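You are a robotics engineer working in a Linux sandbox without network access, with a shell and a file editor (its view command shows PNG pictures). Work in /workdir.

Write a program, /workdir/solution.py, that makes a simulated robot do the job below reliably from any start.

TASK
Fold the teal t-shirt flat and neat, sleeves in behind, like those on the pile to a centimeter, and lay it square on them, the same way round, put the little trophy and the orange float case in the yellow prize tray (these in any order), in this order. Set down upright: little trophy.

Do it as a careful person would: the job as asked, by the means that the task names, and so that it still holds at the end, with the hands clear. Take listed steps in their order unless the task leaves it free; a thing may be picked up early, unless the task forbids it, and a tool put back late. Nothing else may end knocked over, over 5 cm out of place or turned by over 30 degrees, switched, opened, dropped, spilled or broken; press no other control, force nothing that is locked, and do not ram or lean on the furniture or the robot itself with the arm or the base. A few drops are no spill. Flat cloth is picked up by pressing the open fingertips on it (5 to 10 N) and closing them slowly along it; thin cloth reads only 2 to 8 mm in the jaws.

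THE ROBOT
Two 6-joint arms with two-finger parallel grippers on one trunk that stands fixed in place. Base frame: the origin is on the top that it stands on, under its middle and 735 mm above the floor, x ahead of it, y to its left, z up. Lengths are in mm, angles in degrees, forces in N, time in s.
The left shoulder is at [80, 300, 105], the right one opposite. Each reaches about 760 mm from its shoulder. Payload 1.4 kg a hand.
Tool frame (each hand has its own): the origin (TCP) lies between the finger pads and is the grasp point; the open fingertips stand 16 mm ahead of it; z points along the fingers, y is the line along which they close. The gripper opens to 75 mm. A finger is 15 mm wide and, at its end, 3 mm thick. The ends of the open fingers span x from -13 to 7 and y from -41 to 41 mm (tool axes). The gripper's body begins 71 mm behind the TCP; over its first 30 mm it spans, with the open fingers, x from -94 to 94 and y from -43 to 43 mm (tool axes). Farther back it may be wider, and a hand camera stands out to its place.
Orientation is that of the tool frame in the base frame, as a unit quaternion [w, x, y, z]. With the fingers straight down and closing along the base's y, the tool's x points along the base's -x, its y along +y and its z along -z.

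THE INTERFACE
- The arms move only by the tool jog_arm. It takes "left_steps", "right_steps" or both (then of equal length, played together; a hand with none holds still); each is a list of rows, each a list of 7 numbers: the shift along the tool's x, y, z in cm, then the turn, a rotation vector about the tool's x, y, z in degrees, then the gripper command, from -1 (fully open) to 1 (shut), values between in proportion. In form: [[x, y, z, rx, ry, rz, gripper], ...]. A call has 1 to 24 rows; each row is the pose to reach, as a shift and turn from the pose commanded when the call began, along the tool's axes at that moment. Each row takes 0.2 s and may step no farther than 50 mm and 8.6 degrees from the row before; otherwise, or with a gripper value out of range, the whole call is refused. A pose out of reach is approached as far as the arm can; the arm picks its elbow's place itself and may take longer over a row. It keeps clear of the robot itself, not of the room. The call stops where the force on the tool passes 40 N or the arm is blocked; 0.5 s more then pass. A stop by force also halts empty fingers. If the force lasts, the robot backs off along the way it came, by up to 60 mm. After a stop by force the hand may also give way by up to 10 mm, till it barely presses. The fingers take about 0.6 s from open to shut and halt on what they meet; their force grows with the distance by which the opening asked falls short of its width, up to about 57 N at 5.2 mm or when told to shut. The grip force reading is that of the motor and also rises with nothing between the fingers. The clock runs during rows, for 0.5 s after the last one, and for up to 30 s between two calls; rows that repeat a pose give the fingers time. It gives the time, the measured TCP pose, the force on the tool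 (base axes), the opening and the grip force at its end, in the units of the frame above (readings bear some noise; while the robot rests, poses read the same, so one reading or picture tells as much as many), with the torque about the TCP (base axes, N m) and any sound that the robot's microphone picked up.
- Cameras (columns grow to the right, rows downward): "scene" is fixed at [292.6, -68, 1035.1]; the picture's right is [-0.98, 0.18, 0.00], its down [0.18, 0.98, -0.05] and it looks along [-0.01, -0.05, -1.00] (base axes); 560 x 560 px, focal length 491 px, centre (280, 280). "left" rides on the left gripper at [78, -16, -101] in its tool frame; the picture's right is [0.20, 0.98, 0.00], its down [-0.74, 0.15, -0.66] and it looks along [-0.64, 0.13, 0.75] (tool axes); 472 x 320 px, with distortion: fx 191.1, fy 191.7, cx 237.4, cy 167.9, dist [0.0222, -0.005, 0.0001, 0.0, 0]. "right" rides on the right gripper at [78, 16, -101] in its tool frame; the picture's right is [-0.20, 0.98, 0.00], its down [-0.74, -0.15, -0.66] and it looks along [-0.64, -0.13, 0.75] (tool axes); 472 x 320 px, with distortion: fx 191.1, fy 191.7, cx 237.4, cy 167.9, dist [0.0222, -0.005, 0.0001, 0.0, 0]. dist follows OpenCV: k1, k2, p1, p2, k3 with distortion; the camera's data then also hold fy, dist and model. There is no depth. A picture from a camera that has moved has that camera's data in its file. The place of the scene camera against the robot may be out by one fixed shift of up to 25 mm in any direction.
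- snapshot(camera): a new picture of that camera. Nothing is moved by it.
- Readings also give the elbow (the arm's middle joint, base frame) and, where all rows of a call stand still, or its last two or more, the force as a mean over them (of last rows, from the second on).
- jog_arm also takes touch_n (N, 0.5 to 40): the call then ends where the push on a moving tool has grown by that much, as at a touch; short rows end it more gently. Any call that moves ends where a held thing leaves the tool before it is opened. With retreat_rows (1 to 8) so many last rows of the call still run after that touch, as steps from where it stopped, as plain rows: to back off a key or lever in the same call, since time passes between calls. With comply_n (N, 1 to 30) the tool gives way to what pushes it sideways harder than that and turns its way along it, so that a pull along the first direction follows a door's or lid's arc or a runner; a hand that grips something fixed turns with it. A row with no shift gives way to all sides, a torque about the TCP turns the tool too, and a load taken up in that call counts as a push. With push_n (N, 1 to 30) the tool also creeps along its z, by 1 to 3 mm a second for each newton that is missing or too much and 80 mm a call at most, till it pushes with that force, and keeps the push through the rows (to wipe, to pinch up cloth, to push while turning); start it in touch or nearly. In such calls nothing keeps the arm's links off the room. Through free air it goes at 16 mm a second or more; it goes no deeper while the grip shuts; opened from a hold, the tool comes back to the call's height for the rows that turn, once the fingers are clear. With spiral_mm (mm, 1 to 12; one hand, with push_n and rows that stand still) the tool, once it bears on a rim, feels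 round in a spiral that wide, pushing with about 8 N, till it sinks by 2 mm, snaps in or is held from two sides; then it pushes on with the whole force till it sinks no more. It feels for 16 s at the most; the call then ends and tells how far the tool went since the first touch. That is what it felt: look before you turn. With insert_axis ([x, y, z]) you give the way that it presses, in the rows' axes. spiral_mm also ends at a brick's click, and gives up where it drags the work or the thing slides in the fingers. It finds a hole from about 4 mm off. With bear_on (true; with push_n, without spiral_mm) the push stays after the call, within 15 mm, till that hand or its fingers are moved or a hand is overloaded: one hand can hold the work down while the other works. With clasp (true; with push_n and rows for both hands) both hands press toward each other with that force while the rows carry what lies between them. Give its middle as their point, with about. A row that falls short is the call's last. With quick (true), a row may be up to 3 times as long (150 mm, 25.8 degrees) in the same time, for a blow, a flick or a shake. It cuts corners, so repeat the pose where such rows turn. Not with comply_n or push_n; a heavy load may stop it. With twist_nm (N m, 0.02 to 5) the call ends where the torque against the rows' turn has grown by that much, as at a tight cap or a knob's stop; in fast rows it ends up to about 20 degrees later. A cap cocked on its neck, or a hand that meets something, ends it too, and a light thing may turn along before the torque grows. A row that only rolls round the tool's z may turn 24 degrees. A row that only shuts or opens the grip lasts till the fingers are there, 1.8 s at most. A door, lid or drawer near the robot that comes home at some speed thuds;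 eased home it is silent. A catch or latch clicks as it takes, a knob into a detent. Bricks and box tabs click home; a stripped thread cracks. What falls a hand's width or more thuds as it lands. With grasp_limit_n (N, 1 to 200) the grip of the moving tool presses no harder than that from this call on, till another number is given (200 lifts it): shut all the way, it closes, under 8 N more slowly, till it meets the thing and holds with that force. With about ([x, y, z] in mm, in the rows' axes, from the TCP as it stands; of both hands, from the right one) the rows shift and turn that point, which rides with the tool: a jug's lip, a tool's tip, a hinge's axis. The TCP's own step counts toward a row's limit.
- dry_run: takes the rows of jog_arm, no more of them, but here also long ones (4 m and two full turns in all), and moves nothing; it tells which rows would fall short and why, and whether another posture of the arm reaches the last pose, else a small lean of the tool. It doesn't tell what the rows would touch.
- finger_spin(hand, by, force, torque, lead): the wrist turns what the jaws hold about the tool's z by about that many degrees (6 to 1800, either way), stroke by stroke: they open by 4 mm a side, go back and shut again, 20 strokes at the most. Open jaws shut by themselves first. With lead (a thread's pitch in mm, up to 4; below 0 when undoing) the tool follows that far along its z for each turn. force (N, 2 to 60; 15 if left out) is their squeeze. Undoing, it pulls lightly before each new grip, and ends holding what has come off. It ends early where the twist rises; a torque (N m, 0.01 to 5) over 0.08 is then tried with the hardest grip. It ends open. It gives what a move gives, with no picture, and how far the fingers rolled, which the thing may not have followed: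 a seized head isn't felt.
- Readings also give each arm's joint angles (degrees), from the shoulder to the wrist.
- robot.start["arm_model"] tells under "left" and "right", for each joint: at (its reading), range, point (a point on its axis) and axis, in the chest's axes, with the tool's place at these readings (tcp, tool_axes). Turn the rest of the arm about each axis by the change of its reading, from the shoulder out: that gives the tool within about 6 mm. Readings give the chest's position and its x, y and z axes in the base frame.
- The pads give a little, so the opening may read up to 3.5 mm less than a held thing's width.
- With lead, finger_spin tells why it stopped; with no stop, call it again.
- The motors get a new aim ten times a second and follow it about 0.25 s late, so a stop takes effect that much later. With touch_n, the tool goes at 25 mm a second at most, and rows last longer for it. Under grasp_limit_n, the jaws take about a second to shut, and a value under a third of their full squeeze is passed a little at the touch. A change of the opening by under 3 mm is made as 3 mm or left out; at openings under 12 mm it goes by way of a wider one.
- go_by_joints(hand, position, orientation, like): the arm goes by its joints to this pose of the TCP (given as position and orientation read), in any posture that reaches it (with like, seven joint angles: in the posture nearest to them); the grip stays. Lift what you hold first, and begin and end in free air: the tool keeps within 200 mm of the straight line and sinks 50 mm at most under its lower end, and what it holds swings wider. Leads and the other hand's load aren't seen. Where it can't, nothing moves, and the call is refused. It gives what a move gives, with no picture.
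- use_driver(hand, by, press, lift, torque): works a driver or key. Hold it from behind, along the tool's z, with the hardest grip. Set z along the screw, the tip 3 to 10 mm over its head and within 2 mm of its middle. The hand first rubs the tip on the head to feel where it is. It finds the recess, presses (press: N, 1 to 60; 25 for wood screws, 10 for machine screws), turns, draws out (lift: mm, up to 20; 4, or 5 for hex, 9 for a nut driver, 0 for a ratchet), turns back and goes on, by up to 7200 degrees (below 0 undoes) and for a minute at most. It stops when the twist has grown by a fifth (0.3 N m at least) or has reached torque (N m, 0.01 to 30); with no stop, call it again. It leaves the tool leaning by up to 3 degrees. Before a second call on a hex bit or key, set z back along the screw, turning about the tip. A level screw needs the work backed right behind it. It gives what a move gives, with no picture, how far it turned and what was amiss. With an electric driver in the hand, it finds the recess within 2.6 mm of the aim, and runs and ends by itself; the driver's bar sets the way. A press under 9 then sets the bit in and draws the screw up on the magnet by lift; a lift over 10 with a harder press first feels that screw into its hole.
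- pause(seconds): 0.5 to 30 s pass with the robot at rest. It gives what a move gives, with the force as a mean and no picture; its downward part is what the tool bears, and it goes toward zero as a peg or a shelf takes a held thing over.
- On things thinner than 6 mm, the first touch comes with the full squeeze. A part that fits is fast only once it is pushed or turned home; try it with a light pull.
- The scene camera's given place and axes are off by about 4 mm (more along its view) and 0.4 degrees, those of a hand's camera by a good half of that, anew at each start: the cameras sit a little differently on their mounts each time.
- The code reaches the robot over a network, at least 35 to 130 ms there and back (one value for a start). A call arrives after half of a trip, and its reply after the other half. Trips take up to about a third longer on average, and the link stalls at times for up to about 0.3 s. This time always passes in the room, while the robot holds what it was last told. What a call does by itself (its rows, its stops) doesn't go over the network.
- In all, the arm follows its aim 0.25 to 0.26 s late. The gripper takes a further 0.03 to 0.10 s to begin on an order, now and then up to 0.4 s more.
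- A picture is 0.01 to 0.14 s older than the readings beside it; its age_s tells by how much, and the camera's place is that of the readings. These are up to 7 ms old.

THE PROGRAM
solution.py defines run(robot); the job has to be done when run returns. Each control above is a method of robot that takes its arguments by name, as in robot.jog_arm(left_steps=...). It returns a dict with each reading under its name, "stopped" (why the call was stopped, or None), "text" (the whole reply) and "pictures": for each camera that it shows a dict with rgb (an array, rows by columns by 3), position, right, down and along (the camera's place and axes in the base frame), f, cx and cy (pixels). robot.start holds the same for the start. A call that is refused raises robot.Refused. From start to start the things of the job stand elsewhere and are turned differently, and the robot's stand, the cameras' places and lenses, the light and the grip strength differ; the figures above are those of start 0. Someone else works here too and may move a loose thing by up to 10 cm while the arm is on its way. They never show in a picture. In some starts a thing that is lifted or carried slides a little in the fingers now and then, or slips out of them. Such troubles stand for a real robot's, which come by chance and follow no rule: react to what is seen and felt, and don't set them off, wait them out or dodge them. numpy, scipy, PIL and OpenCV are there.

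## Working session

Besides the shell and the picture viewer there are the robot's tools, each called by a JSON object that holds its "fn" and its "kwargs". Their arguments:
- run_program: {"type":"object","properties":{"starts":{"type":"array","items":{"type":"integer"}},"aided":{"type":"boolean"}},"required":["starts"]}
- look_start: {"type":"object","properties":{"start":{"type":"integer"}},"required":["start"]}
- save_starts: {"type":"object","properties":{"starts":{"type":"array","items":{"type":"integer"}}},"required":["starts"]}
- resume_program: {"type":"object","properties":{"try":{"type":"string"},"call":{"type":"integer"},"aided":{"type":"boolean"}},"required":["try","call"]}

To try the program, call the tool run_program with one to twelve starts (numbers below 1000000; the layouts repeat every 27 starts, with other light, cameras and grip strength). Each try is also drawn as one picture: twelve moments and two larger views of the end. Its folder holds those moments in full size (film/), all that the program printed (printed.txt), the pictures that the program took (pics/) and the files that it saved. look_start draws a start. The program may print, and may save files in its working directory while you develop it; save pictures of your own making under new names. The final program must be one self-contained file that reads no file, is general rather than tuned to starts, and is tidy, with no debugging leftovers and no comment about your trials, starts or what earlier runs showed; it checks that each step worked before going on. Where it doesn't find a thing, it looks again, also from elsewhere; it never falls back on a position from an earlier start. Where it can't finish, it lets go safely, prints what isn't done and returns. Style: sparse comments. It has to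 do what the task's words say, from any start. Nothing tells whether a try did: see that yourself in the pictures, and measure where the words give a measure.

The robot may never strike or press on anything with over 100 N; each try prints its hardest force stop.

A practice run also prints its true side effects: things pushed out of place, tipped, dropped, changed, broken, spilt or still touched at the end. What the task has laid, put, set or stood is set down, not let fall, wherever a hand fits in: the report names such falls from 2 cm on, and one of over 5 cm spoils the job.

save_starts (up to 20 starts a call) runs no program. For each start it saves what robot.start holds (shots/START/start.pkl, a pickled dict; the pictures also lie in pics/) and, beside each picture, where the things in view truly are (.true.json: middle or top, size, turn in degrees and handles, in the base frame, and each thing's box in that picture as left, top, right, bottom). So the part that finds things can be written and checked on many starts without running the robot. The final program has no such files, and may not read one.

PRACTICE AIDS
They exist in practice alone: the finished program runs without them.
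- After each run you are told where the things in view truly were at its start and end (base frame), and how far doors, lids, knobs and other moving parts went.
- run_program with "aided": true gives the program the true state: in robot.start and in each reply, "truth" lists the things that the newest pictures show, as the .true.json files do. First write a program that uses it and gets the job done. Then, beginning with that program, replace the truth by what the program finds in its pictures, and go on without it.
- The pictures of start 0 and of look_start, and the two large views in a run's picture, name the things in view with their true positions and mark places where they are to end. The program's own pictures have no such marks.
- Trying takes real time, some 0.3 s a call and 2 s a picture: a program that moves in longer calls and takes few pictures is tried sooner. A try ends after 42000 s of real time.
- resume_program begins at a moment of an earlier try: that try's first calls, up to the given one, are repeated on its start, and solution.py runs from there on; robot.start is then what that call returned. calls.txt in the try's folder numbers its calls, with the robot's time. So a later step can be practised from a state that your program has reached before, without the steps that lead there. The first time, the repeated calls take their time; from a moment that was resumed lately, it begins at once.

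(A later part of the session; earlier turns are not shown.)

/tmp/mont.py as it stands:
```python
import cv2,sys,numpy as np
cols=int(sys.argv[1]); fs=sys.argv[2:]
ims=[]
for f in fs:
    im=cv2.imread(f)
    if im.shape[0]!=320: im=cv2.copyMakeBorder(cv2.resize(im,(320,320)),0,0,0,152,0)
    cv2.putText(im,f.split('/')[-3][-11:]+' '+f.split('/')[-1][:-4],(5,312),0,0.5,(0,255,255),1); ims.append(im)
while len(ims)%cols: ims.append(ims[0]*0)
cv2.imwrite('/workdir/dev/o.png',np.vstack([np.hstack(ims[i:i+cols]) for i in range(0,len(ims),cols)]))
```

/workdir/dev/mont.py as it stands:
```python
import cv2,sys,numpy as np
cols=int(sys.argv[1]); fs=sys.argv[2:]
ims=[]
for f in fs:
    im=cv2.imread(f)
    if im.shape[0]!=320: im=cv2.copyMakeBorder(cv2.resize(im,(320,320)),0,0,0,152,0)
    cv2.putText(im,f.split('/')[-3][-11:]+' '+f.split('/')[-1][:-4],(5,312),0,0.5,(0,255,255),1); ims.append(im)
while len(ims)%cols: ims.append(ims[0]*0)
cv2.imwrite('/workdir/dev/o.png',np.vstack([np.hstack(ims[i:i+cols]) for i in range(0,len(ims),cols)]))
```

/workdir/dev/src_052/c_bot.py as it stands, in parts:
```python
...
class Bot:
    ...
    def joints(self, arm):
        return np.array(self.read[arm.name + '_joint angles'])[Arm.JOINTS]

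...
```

```bash
cd /workdir; cat dev/src/b_view.py dev/src/d_find.py
```

```text
# Half of the open shirt's outline: (along from the neck, across from the middle).
HALF = np.array([(0, 0), (-1.5, 21), (-6.5, 40), (-16.5, 53.7), (-5.3, 65), (25, 140.6), (54, 198.5),
                 (87.3, 252.3), (97.5, 260.2), (187.3, 204.3), (169.5, 166.8), (436, 166.5)])
OUTLINE = np.vstack([HALF, HALF[:0:-1] * [1, -1]])
PLATE_HOLES = np.array([(40, 210), (80, 210), (40, 250), (80, 250)], float)
CLOTH_Z = 2.0


class View:
    """A picture with its camera."""

    def __init__(self, pic):
        self.rgb = pic['rgb']
        self.pos = np.array(pic['position'], float)
        self.R = Rotation.from_matrix(np.array([pic['right'], pic['down'], pic['along']]).T).as_matrix()
        self.f = np.array([pic['f'], pic.get('fy', pic['f'])])
        self.c = np.array([pic['cx'], pic['cy']]) - 0.5
        self.k = pic['dist'][:2] if 'dist' in pic else (0.0, 0.0)
        f = self.rgb.astype(np.float32)
        self.light = f.max(-1)
        self.teal = (np.minimum(f[..., 1], 1.1 * f[..., 2]) - f[..., 0]) / (self.light + 12)
        self.free = np.ones(self.light.shape, np.float32)

    def moved(self, d):
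        view = copy.copy(self)
        view.pos = self.pos + d[:3]
        view.R = turn(d[3:]) @ self.R
        return view

    def project(self, points):
        Q = (np.asarray(points, float) - self.pos) @ self.R
        xy = Q[..., :2] / np.maximum(Q[..., 2:], 1e-3)
        r2 = np.minimum((xy ** 2).sum(-1, keepdims=True), 4)
        return self.c + self.f * xy * (1 + self.k[0] * r2 + self.k[1] * r2 ** 2)

    def rays(self, uv):
        xy = xd = (np.asarray(uv, float) - self.c) / self.f
        for _ in range(4):
            r2 = (xy ** 2).sum(-1, keepdims=True)
            xy = xd / (1 + self.k[0] * r2 + self.k[1] * r2 ** 2)
        return np.concatenate([xy, np.ones_like(xy[..., :1])], -1) @ self.R.T

    def ground(self, uv, z):
        d = self.rays(uv)
        return self.pos + d * ((z - self.pos[2]) / np.minimum(d[..., 2], -1e-3))[..., None]

    def sees(self, uv):
        h, w = self.light.shape
        inside = (uv[..., 0] > 2) & (uv[..., 0] < w - 3) & (uv[..., 1] > 2) & (uv[..., 1] < h - 3)
        return inside & (self.sample(self.free, uv) > 0.5)

    def hull(self, corners):
        return cv2.fillConvexPoly(np.zeros_like(self.free), cv2.convexHull(np.round(self.project(corners)).astype(np.int32)), 1)

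    def hide(self, corners):
        self.free *= 1 - self.hull(corners)

    def keep_only(self, corners):
        self.free *= self.hull(corners)

    def sample(self, img, uv):
        return map_coordinates(img, [uv[..., 1], uv[..., 0]], order=1, mode='nearest')

    def top_view(self, img, xs, ys, z, pose=np.zeros(3)):
        grid = np.stack(np.meshgrid(xs, ys, indexing='ij'), -1)
        uv = self.project(with_z(placed(pose, grid), z)).astype(np.float32)
        return cv2.remap(img, uv[..., 0], uv[..., 1], cv2.INTER_LINEAR), self.sees(uv)


def edge_points(poly, step, skip=3.0):
    """Points along a polygon, and their outward normals."""
    following = np.roll(poly, -1, 0)
    way = np.sign(np.sum(poly[:, 0] * following[:, 1] - poly[:, 1] * following[:, 0]))
    points, normals = [], []
    for a, b in zip(poly, following):
        length = np.linalg.norm(b - a)
        if length > 2 * skip + 1:
            d = (b - a) / length
            for s in np.linspace(skip, length - skip, max(2, int(length / step))):
                points.append(a + s * d)
                normals.append(way * np.array([d[1], -d[0]]))
    return np.array(points), np.array(normals)


def outline_at(pose, poly, step):
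    points, normals = edge_points(poly, step)
    return placed(pose, points), placed(np.r_[0, 0, pose[2]], normals)


def find_edges(view, points, normals, z, reach):
    """Pixels where cloth gives way to bare table, searched along the normals."""
    s = np.linspace(-reach, reach, int(4 * reach) + 1)
    uv = view.project(with_z(points[:, None] + s[:, None] * normals[:, None], np.reshape(z, (-1, 1))))
    teal, light = view.sample(view.teal, uv), view.sample(view.light, uv)
    ok = view.sees(uv).all(1)
    found = np.zeros((len(points), 2))
    for i in np.flatnonzero(ok):
        t = teal[i]
        lo, hi = np.percentile(t, [10, 90])
        level = (hi + lo) / 2
        steps = np.flatnonzero((t[:-1] >= level) & (t[1:] < level))
        ok[i] = hi > 0.22 and hi - lo > 0.2 and len(steps) > 0
        if ok[i]:
            k = steps[np.argmin(np.abs(s[steps]))]
            ok[i] = np.median(light[i, k + 1:]) > 0.62 * np.median(light[i, :k + 1])
            found[i] = uv[i, k] + (uv[i, k + 1] - uv[i, k]) * (t[k] - level) / (t[k] - t[k + 1])
    return found, ok


def find_holes(view):
    """The bolt holes of the arms' base plates: their true places and their pixels."""
    ring = cv2.circle(np.zeros((15, 15), np.uint8), (7, 7), 7, 1, 1)
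    xs, ys = np.arange(-10, 131.0), np.arange(-300, 301.0)
    top, free = view.top_view(view.rgb.mean(-1).astype(np.float32), xs, ys, 0)
    log_top = np.log(top + 10)
    spot = cv2.GaussianBlur(log_top, (0, 0), 1.5) - cv2.dilate(cv2.GaussianBlur(log_top, (0, 0), 1.0), ring)
    spot[cv2.erode(top, np.ones((13, 13))) == 0] = 0
    vote = cv2.dilate(np.where(spot > 0.08, np.minimum(spot, 0.2), -0.1 * free), np.ones((5, 5)))
    holes = np.vstack([PLATE_HOLES, PLATE_HOLES * [1, -1]])
    cells = (holes - [xs[0], ys[0]]).astype(int)
    score = sum(vote[i - 36:i + 37, j - 36:j + 37] for i, j in cells) - 0.003 * np.hypot(*np.mgrid[-36:37, -36:37])
    true, seen = [], []
    for hole, (i, j) in zip(holes, cells + np.unravel_index(np.argmax(score), score.shape) - 36):
        if score.max() > 0.25 and vote[i, j] > 0.08:
            i, j = np.add([i - 3, j - 3], np.unravel_index(np.argmax(spot[i - 3:i + 4, j - 3:j + 4]), (7, 7)))
            patch = log_top[i - 5:i + 6, j - 5:j + 6]
            w = np.maximum(patch - (np.median(patch) + patch.max()) / 2, 0)
            true.append(hole)
            seen.append(view.project(np.array([w.sum(1) @ xs[i - 5:i + 6], w.sum(0) @ ys[j - 5:j + 6], 0]) / w.sum()))
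    return np.reshape(true, (-1, 2)), np.reshape(seen, (-1, 2))


def match_outline(views, poly, z, yaws, xs, ys):
    """The pose, to a few millimetres, at which a teal outline fits the pictures best."""
    res = xs[1] - xs[0]
    vote = np.zeros((len(xs), len(ys)), np.float32)
    for view in views:
        teal, seen = view.top_view(view.teal, xs, ys, z)
        light, _ = view.top_view(view.light, xs, ys, z)
        vote += np.where(teal > 0.25, 1.0, np.where(light > 70, -1.0, 0.0)) * seen
    half = int(np.linalg.norm(poly, axis=1).max() / res) + 5
    vote = np.pad(vote, half)
    best = -np.inf, None
    for yaw in yaws:
        corners = placed(np.array([0, 0, yaw]), poly) / res + half
        mask = cv2.fillPoly(np.zeros((2 * half + 1,) * 2, np.uint8), [np.round(corners[:, ::-1]).astype(np.int32)], 1)
        rim = cv2.dilate(mask, np.ones((7, 7))) - mask
        score = cv2.matchTemplate(vote, mask.astype(np.float32) - rim, cv2.TM_CCORR) / mask.sum()
        i, j = np.unravel_index(np.argmax(score), score.shape)
        if score[i, j] > best[0]:
            best = score[i, j], np.array([xs[i], ys[j], yaw])
    return best


def calibrate_scene(view):
    """The scene camera's error and the open shirt's pose, from the plates' holes and the shirt's outline."""
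    holes, hole_px = find_holes(view)
    score, pose = match_outline([view], OUTLINE, CLOTH_Z, range(-40, 41, 2), np.arange(0, 800, 4.0), np.arange(-520, 480, 4.0))
    if score < 0.5:
        raise Trouble('the open t-shirt was not found')
    x = np.r_[np.zeros(6), pose]
    for reach in (14, 7, 6):
        found, ok = find_edges(view.moved(x[:6]), *outline_at(x[6:], OUTLINE, 8), CLOTH_Z, reach)

        def misfit(x):
            moved = view.moved(x[:6])
            points, normals = outline_at(x[6:], OUTLINE, 8)
            edge = ((moved.ground(found[ok], CLOTH_Z)[:, :2] - points[ok]) * normals[ok]).sum(1)
            return np.r_[edge / 1.5, (moved.ground(hole_px, 0)[:, :2] - holes).ravel() / 0.5, x[:3] / 14, x[3:6] / 0.35]

        x = least_squares(misfit, x, loss='soft_l1').x
    return x[:6], x[6:]


def edge_misfit(view, found, points, normals, z):
    """Pixels between found edge points and the edge as it should appear."""
    a = view.project(with_z(points, z))
    along = view.project(with_z(points + normals[:, ::-1] * [1, -1], z)) - a
    along /= np.linalg.norm(along, axis=1)[:, None] + 1e-9
    return (found - a)[:, 0] * along[:, 1] - (found - a)[:, 1] * along[:, 0]


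def calibrate_arm(arm, shots, shirt):
    """Fits the arm's errors to its camera's pictures (view, joint angles) of the open shirt."""
    points, normals = outline_at(shirt, OUTLINE, 7)
    # Each picture may also be off by itself, as the joints stick and slip.
    own = np.r_[[0.8] * 3, [0.15] * 3]
    spread = np.r_[arm.SPREAD, np.tile(own, len(shots))]
    bases = [np.hstack([arm.error_basis(q, view.pos), np.kron(np.eye(len(shots))[i], np.eye(6))])
             for i, (view, q) in enumerate(shots)]
    usual = np.r_[arm.USUAL, np.zeros(6 * len(shots))]
    x = usual.copy()
    for reach in (32, 32, 24, 16, 10, 6, 5):
        edges = [find_edges(view.moved(A @ x), points, normals, CLOTH_Z, reach) for (view, _), A in zip(shots, bases)]
        for _ in range(4):
            H, g, fitting = np.diag(spread ** -2.0), (usual - x) / spread ** 2, 0
            for (view, _), A, (found, ok) in zip(shots, bases, edges):
                miss = np.array([edge_misfit(view.moved(A @ x + d), found[ok], points[ok], normals[ok], CLOTH_Z)
                                 for d in np.vstack([np.zeros(6), 0.01 * np.eye(6)])])
                J = (miss[1:] - miss[0]).T / 0.01 @ A
                weight = 1.5 / (1 + (miss[0] * 6 / reach) ** 2)
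                H += J.T @ (weight[:, None] * J)
                g -= J.T @ (weight * miss[0])
                fitting += np.sum(np.abs(miss[0]) < 1)
            x += np.linalg.solve(H, g)
    arm.errors = x[:len(arm.SPREAD)]
    return fitting


def edge_offsets(views, points, normals, z, reach):
    """How far the cloth's edge lies outside each point; NaN where it isn't seen.

    A thick edge has two heights: its outline is the lower one from outside and the upper one from above the cloth."""
    total, weight = np.zeros((2, len(points)))
    for view in views:
        slant = ((view.pos[:2] - points) * normals).sum(1) / view.pos[2]
        height = np.where(slant > 0, np.min(z), np.max(z))
        found, ok = find_edges(view, points, normals, height, reach)
        trust = ok / (1 + (view.pos[2] / view.f[0]) ** 2 + (slant * (3 + 0.3 * np.ptp(z))) ** 2)
        total += trust * np.where(ok, ((view.ground(found, height)[:, :2] - points) * normals).sum(1), 0)
        weight += trust
    return total / np.where(weight > 0, weight, np.nan)


def fit_pose(views, pose, points, normals, z, reaches=(20, 12, 6, 5)):
    """The pose at which edge points of a thing's own frame fit the pictures, and which of them do."""
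    pose = np.array(pose, float)
    J = np.c_[normals, np.radians(points[:, 0] * normals[:, 1] - points[:, 1] * normals[:, 0])]
    for reach in reaches:
        at, out = placed(pose, points), placed(np.r_[0, 0, pose[2]], normals)
        off = edge_offsets(views, at, out, z, reach)
        seen = np.isfinite(off)
        d = least_squares(lambda d: np.r_[J[seen] @ d - off[seen], 0.02 * d], np.zeros(3), loss='soft_l1').x
        pose = np.r_[placed(pose, d[:2]), pose[2] + d[2]]
    return pose, np.abs(np.nan_to_num(off, nan=99) - J @ d) < 2.5


def side_line(views, pose, us, v, z, reach=24):
    """The v of a lengthwise edge at each u, near the given v."""
    points = placed(pose, np.c_[us, np.full(len(us), v)])
    normals = np.tile(placed(np.r_[0, 0, pose[2]], [0, np.sign(v)]), (len(us), 1))
    return v + np.sign(v) * edge_offsets(views, points, normals, z, reach)


def end_line(views, pose, u, vs, way, z, reach=24):
    """The u of a crosswise edge at each v, near the given u; `way` is the side of the bare table."""
    points = placed(pose, np.c_[np.full(len(vs), u), vs])
    normals = np.tile(placed(np.r_[0, 0, pose[2]], [way, 0]), (len(vs), 1))
    return u + way * edge_offsets(views, points, normals, z, reach)


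TRAY, TROPHY, CASE = 'yellow prize tray', 'little trophy', 'orange float case'
SIZES = {TRAY: (100, 130, 28), TROPHY: (34, 34, 52), CASE: (50, 34, 22)}
LEAST_FIT = {TRAY: 0.45, TROPHY: 0.15, CASE: 0.45}
TRAY_FLOOR = 4.0


def unit(deg):
    return rot(Z, deg)[:2, 0]


def block(length, width, low, high):
    return np.array([(a * length / 2, b * width / 2, z) for a in (1, -1) for b in (1, -1) for z in (low, high)], float)


def cone(*rings):
    return np.array([[*(r * unit(deg)), z] for r, z in rings for deg in range(0, 360, 30)])


# Convex parts, each with its colour; later ones hide earlier ones.
SHAPES = {TRAY: [('yellow', np.vstack([block(100, 118, 2, 28), block(88, 130, 2, 28)]))],
          TROPHY: [('black', block(34, 34, 0, 10)), ('gold', cone((7, 11), (3, 27))), ('gold', cone((7, 27), (12, 36), (14.5, 52)))],
          CASE: [('orange', block(50, 34, 0, 22)), ('white', block(42, 26, 22, 22))]}
# In the tray the trophy mirrors the yellow, all but the top of its base.
IN_TRAY = {TROPHY: [('grey', block(30, 30, 12, 12))] + [('any', part) for _, part in SHAPES[TROPHY][1:]], CASE: SHAPES[CASE]}


def ramp(x, low, high):
    return np.clip((x - low) / (high - low), 0, 1)


def colour_votes(view, near):
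    """For each colour, how much each pixel speaks for it (up to 1) or against it (down to -1)."""
    around = view.project(with_z([near[:2] + r * unit(deg) for r in (30, 50, 80, 110) for deg in range(0, 360, 10)], 0))
    seen = view.sees(around)
    shade = view.light / np.percentile(view.sample(view.light, around[seen]) if seen.sum() > 9 else view.light, 60)
    r, g, b = np.moveaxis(view.rgb / (view.light[..., None] + 10), -1, 0)
    warm, red, dark = ramp(r - b, 0.28, 0.5), ramp(r - g, 0.14, 0.28), ramp(shade, 0.75, 0.45)
    bright = ramp(shade, 1.0, 1.15)
    votes = dict(yellow=2 * warm * ramp(r - g, 0.32, 0.22) - 1 + np.maximum(dark, red) * (1 - warm * ramp(r - g, 0.32, 0.22)),
                 orange=2 * red * ramp(shade, 0.45, 0.7) * ramp(r - g, 0.65, 0.5) - 1,
                 white=(1 - np.maximum(red, warm)) * (0.3 + 0.7 * bright - 1.3 * dark) - 0.5 * np.maximum(red, warm),
                 black=2 * dark * (1 - warm * ramp(view.light, 25, 60)) - 1,
                 gold=1.5 * np.maximum(warm, ramp(shade, 1.15, 1.35)) - 1 + 0.7 * dark * (1 - warm),
                 grey=2 * ramp(r - b, 0.48, 0.32) - 1, any=0.0)
    return {colour: (vote * view.free).astype(np.float32) for colour, vote in votes.items()}


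def fit_score(looks, parts, pose, floor, halo=0.0):
    """How well the pictures agree with the parts at a pose; with `halo`, like colours all round count against it."""
    total = weight = 0.0
    for view, votes in looks:
        corners = [view.project(np.c_[placed(pose, part[:, :2]), part[:, 2] + floor]) for _, part in parts]
        low = np.clip(np.vstack(corners).min(0) - 6, 0, view.light.shape[::-1]).astype(int)
        high = np.clip(np.vstack(corners).max(0) + 7, 0, view.light.shape[::-1]).astype(int)
        if np.any(high - low < 4):
            continue
        window = np.s_[low[1]:high[1], low[0]:high[0]]
        labels = np.zeros((high - low)[::-1], np.uint8)
        for k, uv in enumerate(corners):
            cv2.fillConvexPoly(labels, cv2.convexHull(np.round((uv - low) * 16).astype(np.int32)), k + 1, shift=4)
        scale = (np.linalg.norm(view.pos - with_z(pose, 0)) / view.f[0]) if halo else view.pos[2] / view.f[0]
        total += scale * sum(votes[colour][window][labels == k + 1].sum() for k, (colour, _) in enumerate(parts))
        if halo:
            rim = (cv2.dilate(labels, np.ones((9, 9))) > 0) & (cv2.dilate(labels, np.ones((3, 3))) == 0)
            total -= scale * halo * np.maximum(votes[parts[0][0]][window][rim], 0).sum()
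            telling = np.isin(labels, [k + 1 for k, (colour, _) in enumerate(parts) if colour != 'any'])
            weight += scale * max(view.free[window][telling].sum(), 0.4 * telling.sum())
    return total / max(weight, 1) if halo else total


def climb(score, pose, steps):
    best = score(pose)
    for step in steps:
        for _ in range(12):
            tried = [pose + step * way for way in np.vstack([np.eye(3), -np.eye(3)]) * [1, 1, 2]]
            values = [score(other) for other in tried]
            if max(values) <= best:
                break
            best, pose = max(values), tried[np.argmax(values)]
    return best, pose


def locate(views, name, near, span, floor=0.0, parts=None):
    """The pose of a thing within `span` of a place, and how well it fits, up to 1."""
    parts = parts or SHAPES[name]
    looks = [(view, colour_votes(view, near)) for view in views]
    xs, ys = (at + np.arange(-span - 60, span + 61, 2.0) for at in near[:2])
    colour, size = parts[0][0], min(SIZES[name][:2])
    tops = [view.top_view(votes[colour], xs, ys, floor + parts[0][1][:, 2].mean()) for view, votes in looks]
    hits = sum(np.maximum(top, 0) * seen for top, seen in tops)
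    spots = (cv2.GaussianBlur(hits, (0, 0), size / 6) - cv2.GaussianBlur(hits, (0, 0), size / 2.5))[30:-30, 30:-30]
    peaks = np.argwhere((spots == cv2.dilate(spots, np.ones((13, 13)))) & (spots > 0.25 * spots.max()))
    found = [(-1.0, np.array(near, float))]

    def score(pose):
        return fit_score(looks, parts, pose, floor)

    steps = size / 3 * np.arange(-1.5, 2)
    for i, j in sorted(peaks + 30, key=lambda peak: -spots[tuple(peak - 30)])[:6]:
        starts = [np.array([xs[i] + dx, ys[j] + dy, yaw]) for dx in steps for dy in steps for yaw in range(0, 180, 30)]
        rough = max((climb(score, pose, [size / 8]) for pose in sorted(starts, key=score)[-6:]), key=lambda fit: fit[0])
        pose = climb(score, rough[1], [2, 1, 0.5])[1]
        # Any dark patch looks like the trophy's base, so its cup has to show as well.
        if name != TROPHY or fit_score(looks, parts[-1:], pose, floor, halo=0.01) > 0.15:
            found.append((fit_score(looks, parts, pose, floor, halo=1.0), pose))
    fit, pose = max(found, key=lambda fit: fit[0])
    return pose, fit


def search(bot, name, scene, tray=None):
    """Finds a thing outside the tray in the scene picture, or else with the right hand's camera from several places."""
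    view = scene
    for tip in ([330, -330, 170], [300, -150, 170], [280, -450, 170], [400, -420, 130], None):
        for arm in bot.arms:
            view.hide(block(140, 190, 0, 110) + [60, 270 * arm.side, 0])
        if tray is not None:
            view.hide(np.c_[placed(tray, block(90, 120, 0, 0)[:, :2]), [TRAY_FLOOR, 28] * 4])
        pose, fit = locate([view], name, np.array([400, -330, 0.0]), 300)
        log('search', name, pose, round(fit, 2), 'true', truth_of(name))  #D
        if FAKE: pose, fit = truth_of(name), 1  #D
        if fit > LEAST_FIT[name] or tip is None:
            break
        bot.travel(bot.right, tip, tool_axes(bearing(tip[:2] - bot.right.base), 15))
        view = bot.look(bot.right)
    if view is not scene:
        bot.park(bot.right)
    return pose if fit > LEAST_FIT[name] else None


def in_tray(views, tray, names):
    """The poses of those of the things that stand in the tray; the first picture is a close one."""
    found = {}
    places = placed(tray, [(u, v) for u in range(-30, 31, 6) for v in range(-48, 49, 6)])
    for view in views:
        view.keep_only(with_z(placed(tray, block(96, 126, 0, 0)[:, :2]), 28))
    for name, count, least in ((CASE, 2, 0.35), (TROPHY, 1, 0.15)):
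        if name not in names:
            continue
        looks = [(view, colour_votes(view, tray)) for view in views[:count]]

        def score(pose):
            inside = np.all(np.abs(local(tray, pose)) < np.array(SIZES[TRAY][:2]) / 2 - 14)
            return fit_score(looks, IN_TRAY[name], pose, TRAY_FLOOR, halo=0.3) if inside else -1.0

        poses = [np.r_[xy, yaw] for xy in places for yaw in range(0, 180 if name == CASE else 90, 22)
                 if clearance(xy[None], [(pose, SIZES[other]) for other, pose in found.items()]) > 9]
        fit, pose = max((climb(score, pose, [3, 2, 1]) for pose in sorted(poses, key=score)[-8:]), key=lambda fit: fit[0])
        log('in tray', name, local(tray, pose), round(fit, 2), 'true', local(tray, truth_of(name)))  #D
        if fit > least:
            found[name] = pose
            for _, part in SHAPES[name]:
                views[0].hide(np.c_[placed(pose, part[:, :2]), part[:, 2] + TRAY_FLOOR])
    return found


def look_into_tray(bot, tray, names):
    arm = bot.right
    heading = bearing(tray[:2] - arm.base)
    tip = with_z(arm.base + max(arm.distance(tray) + 10, 200) * unit(heading), 100)
    bot.travel(arm, tip, tool_axes(heading))
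    bot.move({arm: [arm.aim.but(gap=72)] * 2})
    view = bot.look(arm)
    keep(view, 'r_into')  #D
    bot.park(arm)
    seen, fit = locate([view], TRAY, tray, 40)
    log('into', seen, round(fit, 2))  #D
    if FAKE: fit = 1  #D
    return in_tray([view, bot.scene()], seen if fit > LEAST_FIT[TRAY] else tray, names) if fit > 0.25 else None


def survey(bot, handled=()):
    """The poses of the tray and its two things, and the names of those that stand in it."""
    for _ in range(3):
        scene = bot.scene()
        keep(scene, 'S_survey')  #D
        tray = search(bot, TRAY, scene)
        inside = look_into_tray(bot, tray, handled) if handled and tray is not None else {}
        if inside is not None:
            break
    else:
        raise Trouble('the inside of the tray was not seen')
    found = {name: inside[name] if name in inside else search(bot, name, scene, tray) for name in (TROPHY, CASE)}
    return {name: pose for name, pose in {TRAY: tray, **found}.items() if pose is not None}, set(inside)


def clearance(points, boxes):
    """The least gap between the points and the upright boxes (pose, size); below zero where they overlap."""
    gaps = [np.inf]
    for pose, size in boxes:
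        beyond = np.abs(local(pose, points)) - np.array(size[:2]) / 2
        if np.shape(points)[-1] == 3:
            beyond = np.c_[beyond, points[:, 2] - size[2]]
        gaps.append((np.linalg.norm(np.maximum(beyond, 0), axis=-1) + np.minimum(beyond.max(-1), 0)).min())
    return min(gaps)


# The outline of a t-shirt of the pile, with its collar toward -u.
PACKET = np.array([(-99.5, 0), (-101, 20), (-105, 35), (-110, 50), (-99, 62), (-90, 89), (-78, 92.5), (90, 91), (108, 76), (112.5, 20)])
PACKET = np.vstack([PACKET, PACKET[:0:-1] * [1, -1]])
PILE_SIZE = np.array([224.0, 186.0, 42.0])
# Where the fingertips go over a folded t-shirt, and which way the camera looks: on the table, and on top of the pile.
EDGE_LOOKS, TOP_LOOKS = ((30, -45, 90), (-70, 0, 0), (30, 45, -90)), ((-60, 0, 0), (0, 30, 90), (0, -30, -90))


def packet_views(bot, pose, top, looks=EDGE_LOOKS, gap=72):
    """Pictures from above a folded t-shirt whose top is that high."""
    arm, views = bot.left, []
    for u, v, heading in looks:
        tip = with_z(placed(pose, [u, v]), max(top + 80, 115))
        outward = bearing(tip[:2] - arm.base)
        bot.travel(arm, tip, tool_axes(outward, 0, np.clip(wrapped(pose[2] + heading - outward), -100, 100)))
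        if abs(arm.aim.gap - gap) > 3:
            bot.move({arm: [arm.aim.but(gap=gap)] * 2})
        views.append(bot.look(arm))
        keep(views[-1], 'l_packet')  #D
    bot.park(arm)
    return views


def spot_packet(views, guess, z, span, turned):
    grid = np.arange(-span, span + 1, 4.0)
    return match_outline(views, PACKET, z, guess[2] + np.arange(-turned, turned + 1, 3), guess[0] + grid, guess[1] + grid)


def fit_pile(bot, pile):
    """The pose of the pile's top t-shirt from close by; None if it isn't near there."""
    for _ in range(3):
        views = packet_views(bot, pile, PILE_SIZE[2])
        if FAKE: return true_pile()  #D
        rough = spot_packet(views, pile, 27, 112, 30)[1]
        seen, fitting = fit_pose(views, rough, *edge_points(PACKET, 5), (8, 27), (24, 14, 10))
        log('pile', seen, fitting.mean(), 'true', true_pile())  #D
        moved, pile = np.linalg.norm(seen[:2] - pile[:2]), seen
        if fitting.mean() > 0.45 and moved < 30:
            return pile
    return None


def find_pile(bot, shirt):
    views = []
    for tip in ([230, 350, 175], [330, 440, 150], [350, 290, 150], [200, 440, 175]):
        bot.travel(bot.left, tip, tool_axes(bearing(tip[:2] - bot.left.base), 10))
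        views.append(bot.look(bot.left))
        keep(views[-1], 'l_first')  #D
        for part in (OUTLINE[:, 0] < 190, np.abs(OUTLINE[:, 1]) < 170):
            views[-1].hide(with_z(placed(shirt, OUTLINE[part]), CLOTH_Z))
        score, pile = spot_packet(views, np.array([400, 400, 0]), 27, 300, 36)
        log('pile?', pile, score / len(views))  #D
        if FAKE: return true_pile()  #D
        pile = fit_pile(bot, pile) if len(views) > 1 and score > 0.8 else None
        if pile is not None:
            return pile
    raise Trouble('the pile of t-shirts was not found')


def slope(at, edge):
    seen = np.isfinite(edge)
    return theilslopes(edge[seen], at[seen])[0]


def measure_packet(views, pose, z):
    """The pose of the box round a folded t-shirt, and its length and width; NaN for a length that isn't seen."""
    us, vs = np.arange(-75, 96, 5.0), np.arange(-70, 71, 4.0)
    for reach in (24, 18):
        left, right = (side_line(views, pose, us, v, z, reach) for v in (95, -95))
        fold, collar = end_line(views, pose, 112, vs, 1, z, reach), end_line(views, pose, -104, vs, -1, z, reach)
        if min(np.isfinite(edge).sum() for edge in (left, right, collar)) < 8:
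            raise Trouble('the edges of the folded t-shirt were not seen')
        low = np.array([np.nanpercentile(collar, 3), np.nanpercentile(right, 15)])
        size = np.array([np.nanpercentile(fold, 85) if np.isfinite(fold).sum() > 7 else np.nan, np.nanpercentile(left, 85)]) - low
        pose = np.r_[placed(pose, low + np.where(np.isnan(size), PILE_SIZE[:2], size) / 2),
                     pose[2] + np.degrees(slope(us, left) + slope(us, right)) / 2]
    return pose, size
```

```bash
cd /workdir; grep -v ' t=' runs/055_start65/log.txt | cut -c1-220 | head -60; ls runs/055_start65/v | head -40
```

```text
[110] cal again [ 0.  0. -0.] 0.6774193548387096
[113] cal [ 5.9 -2.5 -8.2 -0.1  0.1  0. ] [-0.  -0.4  0.1 -0.9  0.7 -0.1  0.   0.1  0.   0.4  0.5  0.  -3.  -1.  -1.3  0.2 -0.3  0.   1.2  0.4  1.4  0.3 -0.2 -0. ] [ 0.4  0.6 -0.4  2.1  1.6  1.1  0.   0.   0.   0.5  0.5 
[122] pic v/01_l_first
[122] pile? [396. 380. -15.] 0.5695176327523308
[126] pic v/02_l_first
[126] pile? [400. 380. -15.] 0.5233075621643191
[130] pic v/03_l_packet
[134] pic v/04_l_packet
[137] pic v/05_l_packet
[141] pile [407.9 375.2 -14.5] 0.6805555555555556 true [409. 376. -13.]
[143] pic v/06_S_survey
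[143] search yellow prize tray [ 330.2 -348.3   88. ] 0.93 true [ 329. -350.   88.]
[143] search little trophy [ 405.1 -263.4   91. ] 0.57 true [ 404. -265.   91.]
[143] search orange float case [ 529.7 -272.2   32.5] 0.79 true [ 528. -273. -147.]
[144] goal [ 75. -55.   0.] 4.842949174080653
[298] track [ 74.2 -51.5   1.7] 0.85
[440] gaps [1.4, 1.6]
[440] grips [239.1 147.2] ends [-38.1  39.8]
[594] track [ 76.7 -44.8   1.9] 0.56 28.1
[695] track [ 77.4 -43.4   1.6] 0.4 19.5
[786] track [ 77.6 -41.7   1.4] 0.26 11.5
[843] track [ 77.5 -42.4   1.5] 0.23 9.5
[843] over [nan nan 5.8 5.6 5.6 6.9 6.7 6.1 4.2 1.1 nan]
[844] over [nan nan 5.8 5.6 5.6 6.9 6.7 6.1 4.2 1.1 nan]
[844] pulls [10.6  8.7]
[892] track [ 77.3 -42.9   1.6] 0.24 9.3
[892] over [ nan  nan  2.1  1.1  1.4  1.7  1.9  1.2  0.2 -2.4 -4.2]
[892] pulls [4.2 0. ]
[942] track [ 77.3 -43.    1.6] 0.24 9.5
[942] pic v/07_S_held
[955] pic v/08_r_held
[955] held [-46.4  30.4]
[1075] pic v/09_S_flap
[1075] flap {'centre': [282.0, -72.0, 4.0], 'top_z': 20.0, 'own_corners': [[504.0, -10.0, 16.0], [516.0, -199.0, 2.0], [173.0, -296.0, 2.0], [177.0, -98.0, 13.0]], 'lies_open': 0.8, 'neck': [79.0, -45.0, 2.0]}
[1075] pic v/10_r_flap
[1075] track [ 77.3 -46.    2. ] 0.98
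[1075] fold 1 [90.6 91.3 91.2 89.6 89.  90.5 91.2 92.1 91.7 90.1 87.5 84.7]
[1075] goal [75. 55.  0.] 5.781475969839621
[1286] track [79.8 54.6 -0.9] 0.69
[1396] gaps [2.0, 1.8]
[1396] grips [237.8 148.4] ends [-39.5  30.6]
[1488] track [87.2 43.3 -0.3] 0.44 13.1
[1561] track [91.6 36.9  1.6] 0.35 2.8
[1633] track [90.9 44.3  2.4] 0.21 0.6
[1685] track [90.6 43.6  2. ] 0.14 0.5
[1685] pulls [11 11]
[1726] track [90.9 43.6  2.6] 0.09 0.4
[1726] pulls [4 4]
[1776] track [93.4 39.3  4.4] 0.06 0.4
[1776] pic v/11_S_held
[1784] pic v/12_l_held
[1784] held [-50.3  16.7]
[1877] pic v/13_S_flap
[1877] flap {'centre': [295.0, 43.0, 7.0], 'top_z': 22.0, 'own_corners': [[518.0, 73.0, 16.0], [521.0, 29.0, 17.0], [187.0, 105.0, 18.0], [197.0, 9.0, 15.0]], 'lies_open': 0.52, 'neck': [93.0, 35.0, 2.0]}
[1877] pic v/14_l_flap
[1877] track [91.5 36.9  1.3] 0.35
[1877] fold -1 [-84.8 -85.6 -86.2 -86.6 -87.  -86.7 -86.8 -87.  -86.6 -86.3 -85.6 -83.6]
[1877] FAILED Traceback (most recent call last):
  File "solution.py", line 1650, in run
    step(bot)
01_l_first.pkl
01_l_first.png
02_l_first.pkl
02_l_first.png
03_l_packet.pkl
03_l_packet.png
04_l_packet.pkl
04_l_packet.png
05_l_packet.pkl
05_l_packet.png
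06_S_survey.pkl
06_S_survey.png
07_S_held.pkl
07_S_held.png
08_r_held.pkl
08_r_held.png
09_S_flap.pkl
09_S_flap.png
10_r_flap.pkl
10_r_flap.png
11_S_held.pkl
11_S_held.png
12_l_held.pkl
12_l_held.png
13_S_flap.pkl
13_S_flap.png
14_l_flap.pkl
14_l_flap.png
15_S_survey.pkl
15_S_survey.png
16_r_close_trophy.pkl
16_r_close_trophy.png
17_r_close_trophy.pkl
17_r_close_trophy.png
18_r_tray.pkl
18_r_tray.png
19_r_tray.pkl
19_r_tray.png
20_r_set.pkl
20_r_set.png
```

```bash
cd /workdir; grep -n -B14 -A16 'FAILED' runs/055_start71/log.txt | cut -c1-240; ls runs/055_start71/v | head -20
```

```text
93-[1084] over [ nan  nan  nan  nan 10.  11.1 11.9 12.5  nan  nan  nan]
94-[1084] pulls [16.3 22.9]
95-[1110]  t=87.5 r aim=[191.7  90.4  22. ] d=[ 1.3 -4.  -2.3] dr=[-0.5  0.4 -0.2] F=[-1.5 -6.2 -1.1] gap=1.1 gf=53.5 
96-[1110]  t=87.5 l aim=[507.1   4.1  24. ] d=[-2.  -1.  -4.6] dr=[0.4 0.3 0. ] F=[ 8.4 -8.5 -0.4] gap=1.9 gf=53.7 
97-[1115] track [87.1 41.9 -2.4] 0.32 17.4
98-[1115] over [nan nan nan nan 0.5 1.3 1.7 1.5 1.1 0.9 0.5]
99-[1115] pulls [1.6 2. ]
100-[1115] pic v/08_S_held
101-[1125] pic v/09_l_held
102-[1125] held [-49.   21.1]
103-[1212]  t=90.1 r aim=[193.2 126.4  77. ] d=[ 2.6 -1.6 -4.5] dr=[-0.2  0.2  0.1] F=[-0.9 -2.6 -2.7] gap=18.1 gf=0.1 
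104-[1212]  t=90.1 l aim=[507.6  16.1  75. ] d=[-0.1  0.2 -5.1] dr=[0.3 0.2 0.2] F=[-4.3  3.1 -3. ] gap=17.8 gf=0.1 
105-[1218]  t=91.5 r aim=[ 185. -485.  205.] d=[  85.3  547.6 -116.3] dr=[25.6  2.5 66.9] F=[-5.8 -7.1 -2.7] gap=18.1 gf=0.1 stopped (right hand): the arm was blocked; the commanded pose is now the measured one
106-[1218] ['stops so far: 1', 'stopped (right hand): the arm was blocked; the commanded pose is now the measured one']
107:[1218] FAILED Traceback (most recent call last):
108-  File "solution.py", line 1650, in run
109-    step(bot)
110-    ~~~~^^^^^
111-  File "solution.py", line 1643, in do_shirt
112-    stack(bot, shirt, fold(bot, shirt, things), pile, things)
113-                      ~~~~^^^^^^^^^^^^^^^^^^^^
114-  File "solution.py", line 1225, in fold
115-    view = fold_side(bot, shirt, side)
116-  File "solution.py", line 1169, in fold_side
117-    bot.park(*hands)
118-    ~~~~~~~~^^^^^^^^
119-  File "solution.py", line 600, in park
120-    self.travel(arm, [185, 485 * arm.side, 205], tool_axes(55 * arm.side, 30))
121-    ~~~~~~~~~~~^^^^^^^^^^^^^^^^^^^^^^^^^^^^^^^^^^^^^^^^^^^^^^^^^^^^^^^^^^^^^^^
122-  File "solution.py", line 533, in travel
123-    self.check([arm])
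01_l_first.pkl
01_l_first.png
02_l_first.pkl
02_l_first.png
03_l_packet.pkl
03_l_packet.png
04_l_packet.pkl
04_l_packet.png
05_l_packet.pkl
05_l_packet.png
06_S_survey.pkl
06_S_survey.png
07_l_miss.pkl
07_l_miss.png
08_S_held.pkl
08_S_held.png
09_l_held.pkl
09_l_held.png
10_S_survey.pkl
10_S_survey.png
```

```bash
cd /workdir; python3 dev/mont.py 2 runs/055_start65/v/13_S_flap.png runs/055_start71/v/08_S_held.png runs/055_start65/v/14_l_flap.png runs/055_start71/v/10_S_survey.png; sed -n 105,125p runs/055_start71/log.txt | cut -c1-200 | tail -3; grep -n ' t=' runs/055_start71/log.txt | sed -n '/t=91.5/,+8p' | cut -c1-200; ls runs/055_start71; cat dev/dbg.py | head -80
```

```text
    self.check([arm])
    ~~~~~~~~~~^^^^^^^
  File "solution.py", line 1677, in check
105:[1218]  t=91.5 r aim=[ 185. -485.  205.] d=[  85.3  547.6 -116.3] dr=[25.6  2.5 66.9] F=[-5.8 -7.1 -2.7] gap=18.1 gf=0.1 stopped (right hand): the arm was blocked; the commanded pose is now the me
132:[1224]  t=93.0 l aim=[509.5  18.5  95. ] d=[-0.5 -0.7 -6.6] dr=[ 0.4  0.4 -0.1] F=[-5.7  4.  -5. ] gap=30.0 gf=0.1 
133:[1233]  t=94.8 l aim=[185. 485. 205.] d=[ 1.3  2.6 -0.3] dr=[ 0.2 -0.1  0.4] F=[4.  2.2 5.4] gap=30.0 gf=0.1 
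134:[1238]  t=96.3 r aim=[269.2  63.4  99.1] d=[ 0.9  1.5 -3.9] dr=[0.2 0.  0. ] F=[ 0.6 -0.9 -1.6] gap=30.0 gf=0.0 
135:[1245]  t=98.4 r aim=[ 185. -485.  205.] d=[ 2.1 -1.6  0. ] dr=[-0.2 -0.5  0.3] F=[ 2.1 -0.7  2.5] gap=30.0 gf=0.1 
140:[1257]  t=100.4 r aim=[ 392.7 -277.7   85. ] d=[ 3.4  1.  -0.7] dr=[ 0.3 -1.1  0.2] F=[-1.7 -0.7  0.8] gap=30.0 gf=0.1 
141:[1261]  t=101.7 r aim=[ 392.7 -277.7   85. ] d=[ 3.   0.7 -0.5] dr=[ 0.2 -1.  -0. ] F=[-0.7 -0.5 -0.5] gap=64.0 gf=0.1 
144:[1267]  t=102.8 r aim=[ 388.3 -278.3   64. ] d=[-1.5  0.9 -2.5] dr=[0.2 0.7 0.3] F=[1.8 0.7 1.1] gap=64.0 gf=0.0 
145:[1270]  t=103.7 r aim=[ 388.3 -278.3   36. ] d=[ 1.6 -0.6  2.3] dr=[ 0.2 -0.1  0. ] F=[4.9 0.7 0.5] gap=64.0 gf=0.0 
cal.pkl
calls.txt
film
film.png
joints.txt
log.txt
pics
printed.txt
solution.py
v


import json, os, pickle, time
np.set_printoptions(precision=1, suppress=True, linewidth=200)
T0 = time.time()
LAST = {}


def log(*a):
    with open('log.txt', 'a') as f:
        print(f'[{time.time() - T0:.0f}]', *a, file=f)


_check = Bot.check
def check(self, arms):
    for arm in arms:
        tip, R = self.where(arm)
        log(f" t={self.read['t']:.1f} {arm.name[0]} aim={arm.aim[0]} d={tip - arm.aim[0]} dr={turn_vector(R @ arm.aim.R.T)} F={np.array(self.read[arm.name + '_ft_force'])} gap={self.opening(arm)} gf={self.read[arm.name + '_gripper_force']}", self.read['stopped'] or '')
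        with open('joints.txt', 'a') as f:
            print(json.dumps([arm.name, arm.asked[2].tolist(), self.joints(arm).tolist(), self.read[arm.name + '_ft_force'], tip.tolist(), arm.aim[0].tolist(), self.read[arm.name + '_moment']]), file=f)
    if self.read['stopped'] or 'reach' in self.read['text'] or 'short' in self.read['text']:
        log([l for l in self.read['text'].split('\n') if 'reach' in l or 'stop' in l or 'short' in l])
    _check(self, arms)
Bot.check = check


def snapshot(self, camera):
    r = self.robot.snapshot(camera=camera)
    LAST['truth'] = r.get('truth', [])
    for t in LAST['truth']:
        if 'centre' in t: LAST.setdefault('all', {})[t['name'] + str(t['name'].startswith('folded') and t['centre'][2] > 20)] = t
    return View(r['pictures'][camera])
Bot.snapshot = snapshot


def keep(view, tag):
    LAST['k'] = LAST.get('k', 0) + 1
    os.makedirs('v', exist_ok=True)
    name = f"v/{LAST['k']:02d}_{tag}"
    cv2.imwrite(name + '.png', view.rgb[:, :, ::-1])
    pickle.dump(dict(pos=view.pos, R=view.R, f=view.f, c=view.c, k=view.k, truth=LAST.get('truth'), all=LAST.get('all'), free=view.free > 0), open(name + '.pkl', 'wb'))
    log('pic', name)
    return view


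def true_shirt():
    return [t for t in LAST['truth'] if t['name'] == 'teal t-shirt'][0]


def show(bot, tag, view=None):
    keep(view or bot.scene(), 'S_' + tag)
    try:
        t = true_shirt()
        log(tag, {k: t[k] for k in t if k not in ('name', 'box', 'corners')})
    except IndexError:
        pass


def peek(bot, arm, tag):
    keep(bot.look(arm), arm.name[0] + '_' + tag)


def true_frame(side):
    t = true_shirt()
    k = 0 if side > 0 else 1
    seen = np.array([t['neck'], t['own_corners'][k], t['own_corners'][3 - k]])[:, :2]
    model = np.array([(0, 0), (434, 166.5 * side), (88, 252 * side)])
    return least_squares(lambda x: (placed(x, model) - seen).ravel(), np.r_[seen[0], 0]).x


def variant(robot):
    return VAR.get(round(float(robot.start['pictures']['scene']['f']), 1), '{}')


def save_cal(bot):
    pickle.dump((bot.scene_error, bot.left.errors, bot.right.errors), open('cal.pkl', 'wb'))
    log('cal', bot.scene_error, bot.left.errors, bot.right.errors)


FAKE = os.environ.get('FAKE')
```

View /workdir/dev/o.png

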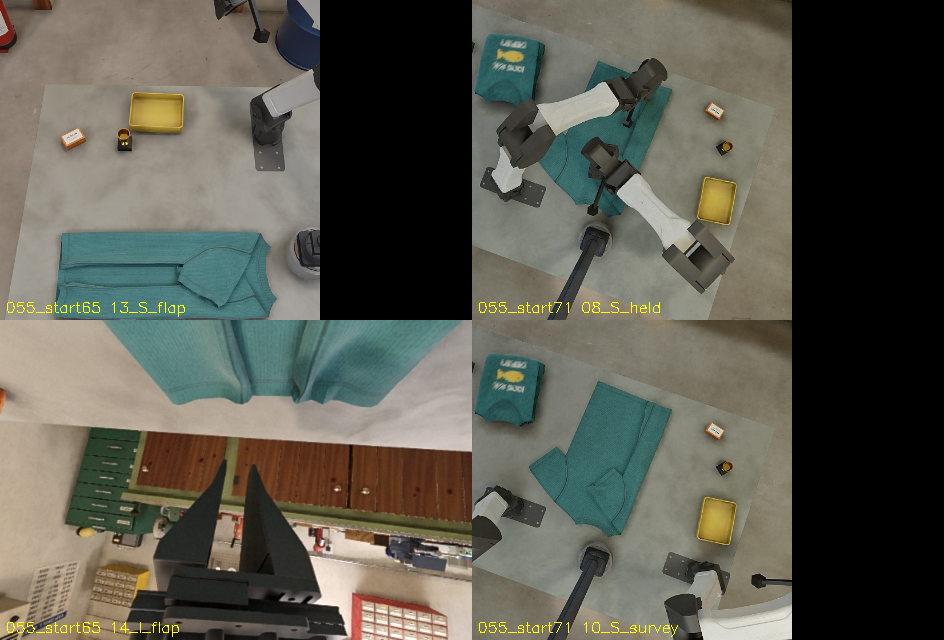

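```bash
cd /workdir; grep -n -E 'go_by|blocked' runs/055_start71/calls.txt | cut -c1-200 | sed -n '38,50p'; ls runs/055_start71/film; cat runs/055_start71/printed.txt | tail -5 | cut -c1-300; python3 - <<'E'
import json
L=[json.loads(l) for l in open('/workdir/runs/055_start71/joints.txt')]
import numpy as np
np.set_printoptions(precision=1,suppress=True,linewidth=200)
for i,l in enumerate(L):
    if abs(l[5][1]+485)<1 and abs(l[4][1]+485)>100:
        for m in L[i-2:i+5]: print(m[0],np.array(m[1]),np.array(m[2]),np.array(m[3]),np.array(m[4]),m[6])
E
python3 dev/mont.py 1 runs/055_start71/v/08_S_held.png; python3 -c "
import cv2
a=cv2.imread('/workdir/runs/055_start71/v/08_S_held.png'); cv2.imwrite('/workdir/dev/o.png',cv2.resize(a[60:500,0:440],None,fx=2,fy=2))"
```

```text
96:96 94.8 s go_by_joints
98:98 98.4 s go_by_joints
100:100 100.4 s go_by_joints
126:126 128.4 s go_by_joints
128:128 130.2 s go_by_joints
131:131 133.1 s go_by_joints
133:133 135.8 s go_by_joints
159:159 168.1 s go_by_joints
161:161 169.8 s go_by_joints
164:164 172.7 s go_by_joints
00_0s.png
01_14s.png
02_36s.png
03_49s.png
04_70s.png
05_82s.png
06_88s.png
07_98s.png
08_117s.png
09_133s.png
10_166s.png
11_173s.png
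Not done, the t-shirt: a move was cut short: stopped (right hand): the arm was blocked; the commanded pose is now the measured one
right [68.5 14.8 99.6 31.9 88.5 55.6] [ 68.2  14.9 100.2  31.4  88.2  55.4] [-0.9 -2.6 -2.7] [195.8 124.8  72.5] [0.15, -0.04, 0.0]
left [ 34.1  31.8  80.5  29.9 101.   12.8] [ 34.   32.3  80.6  29.7 101.   13. ] [-4.3  3.1 -3. ] [507.5  16.3  69.9] [-0.08, -0.18, 0.07]
right [-58.  -27.1 105.1  68.9  88.7  -5. ] [ 56.2  10.4 100.9  36.9  88.7  47.2] [-5.8 -7.1 -2.7] [270.3  62.6  88.7] [0.06, -0.03, -0.02]
left [ 33.6  31.9  75.6  35.  101.   13. ] [ 33.7  32.3  76.1  34.7 100.9  13. ] [-5.7  4.  -5. ] [509.1  17.8  88.4] [-0.11, -0.13, 0.01]
left [-53.4 -22.6 103.7  72.8  90.5   1. ] [-53.4 -22.4 103.6  72.4  90.7   1.3] [4.  2.2 5.4] [186.3 487.6 204.7] [-0.11, 0.03, 0.12]
right [56.3 10.2 99.1 38.9 88.6 47.2] [56.2 10.3 99.7 37.9 88.4 47.2] [ 0.6 -0.9 -1.6] [270.1  64.9  95.3] [0.05, -0.03, -0.01]
right [-58.  -27.1 105.1  68.9  88.7  -5. ] [-57.9 -27.  105.   68.4  88.6  -5. ] [ 2.1 -0.7  2.5] [ 187.1 -486.6  205. ] [-0.01, -0.04, -0.04]
```

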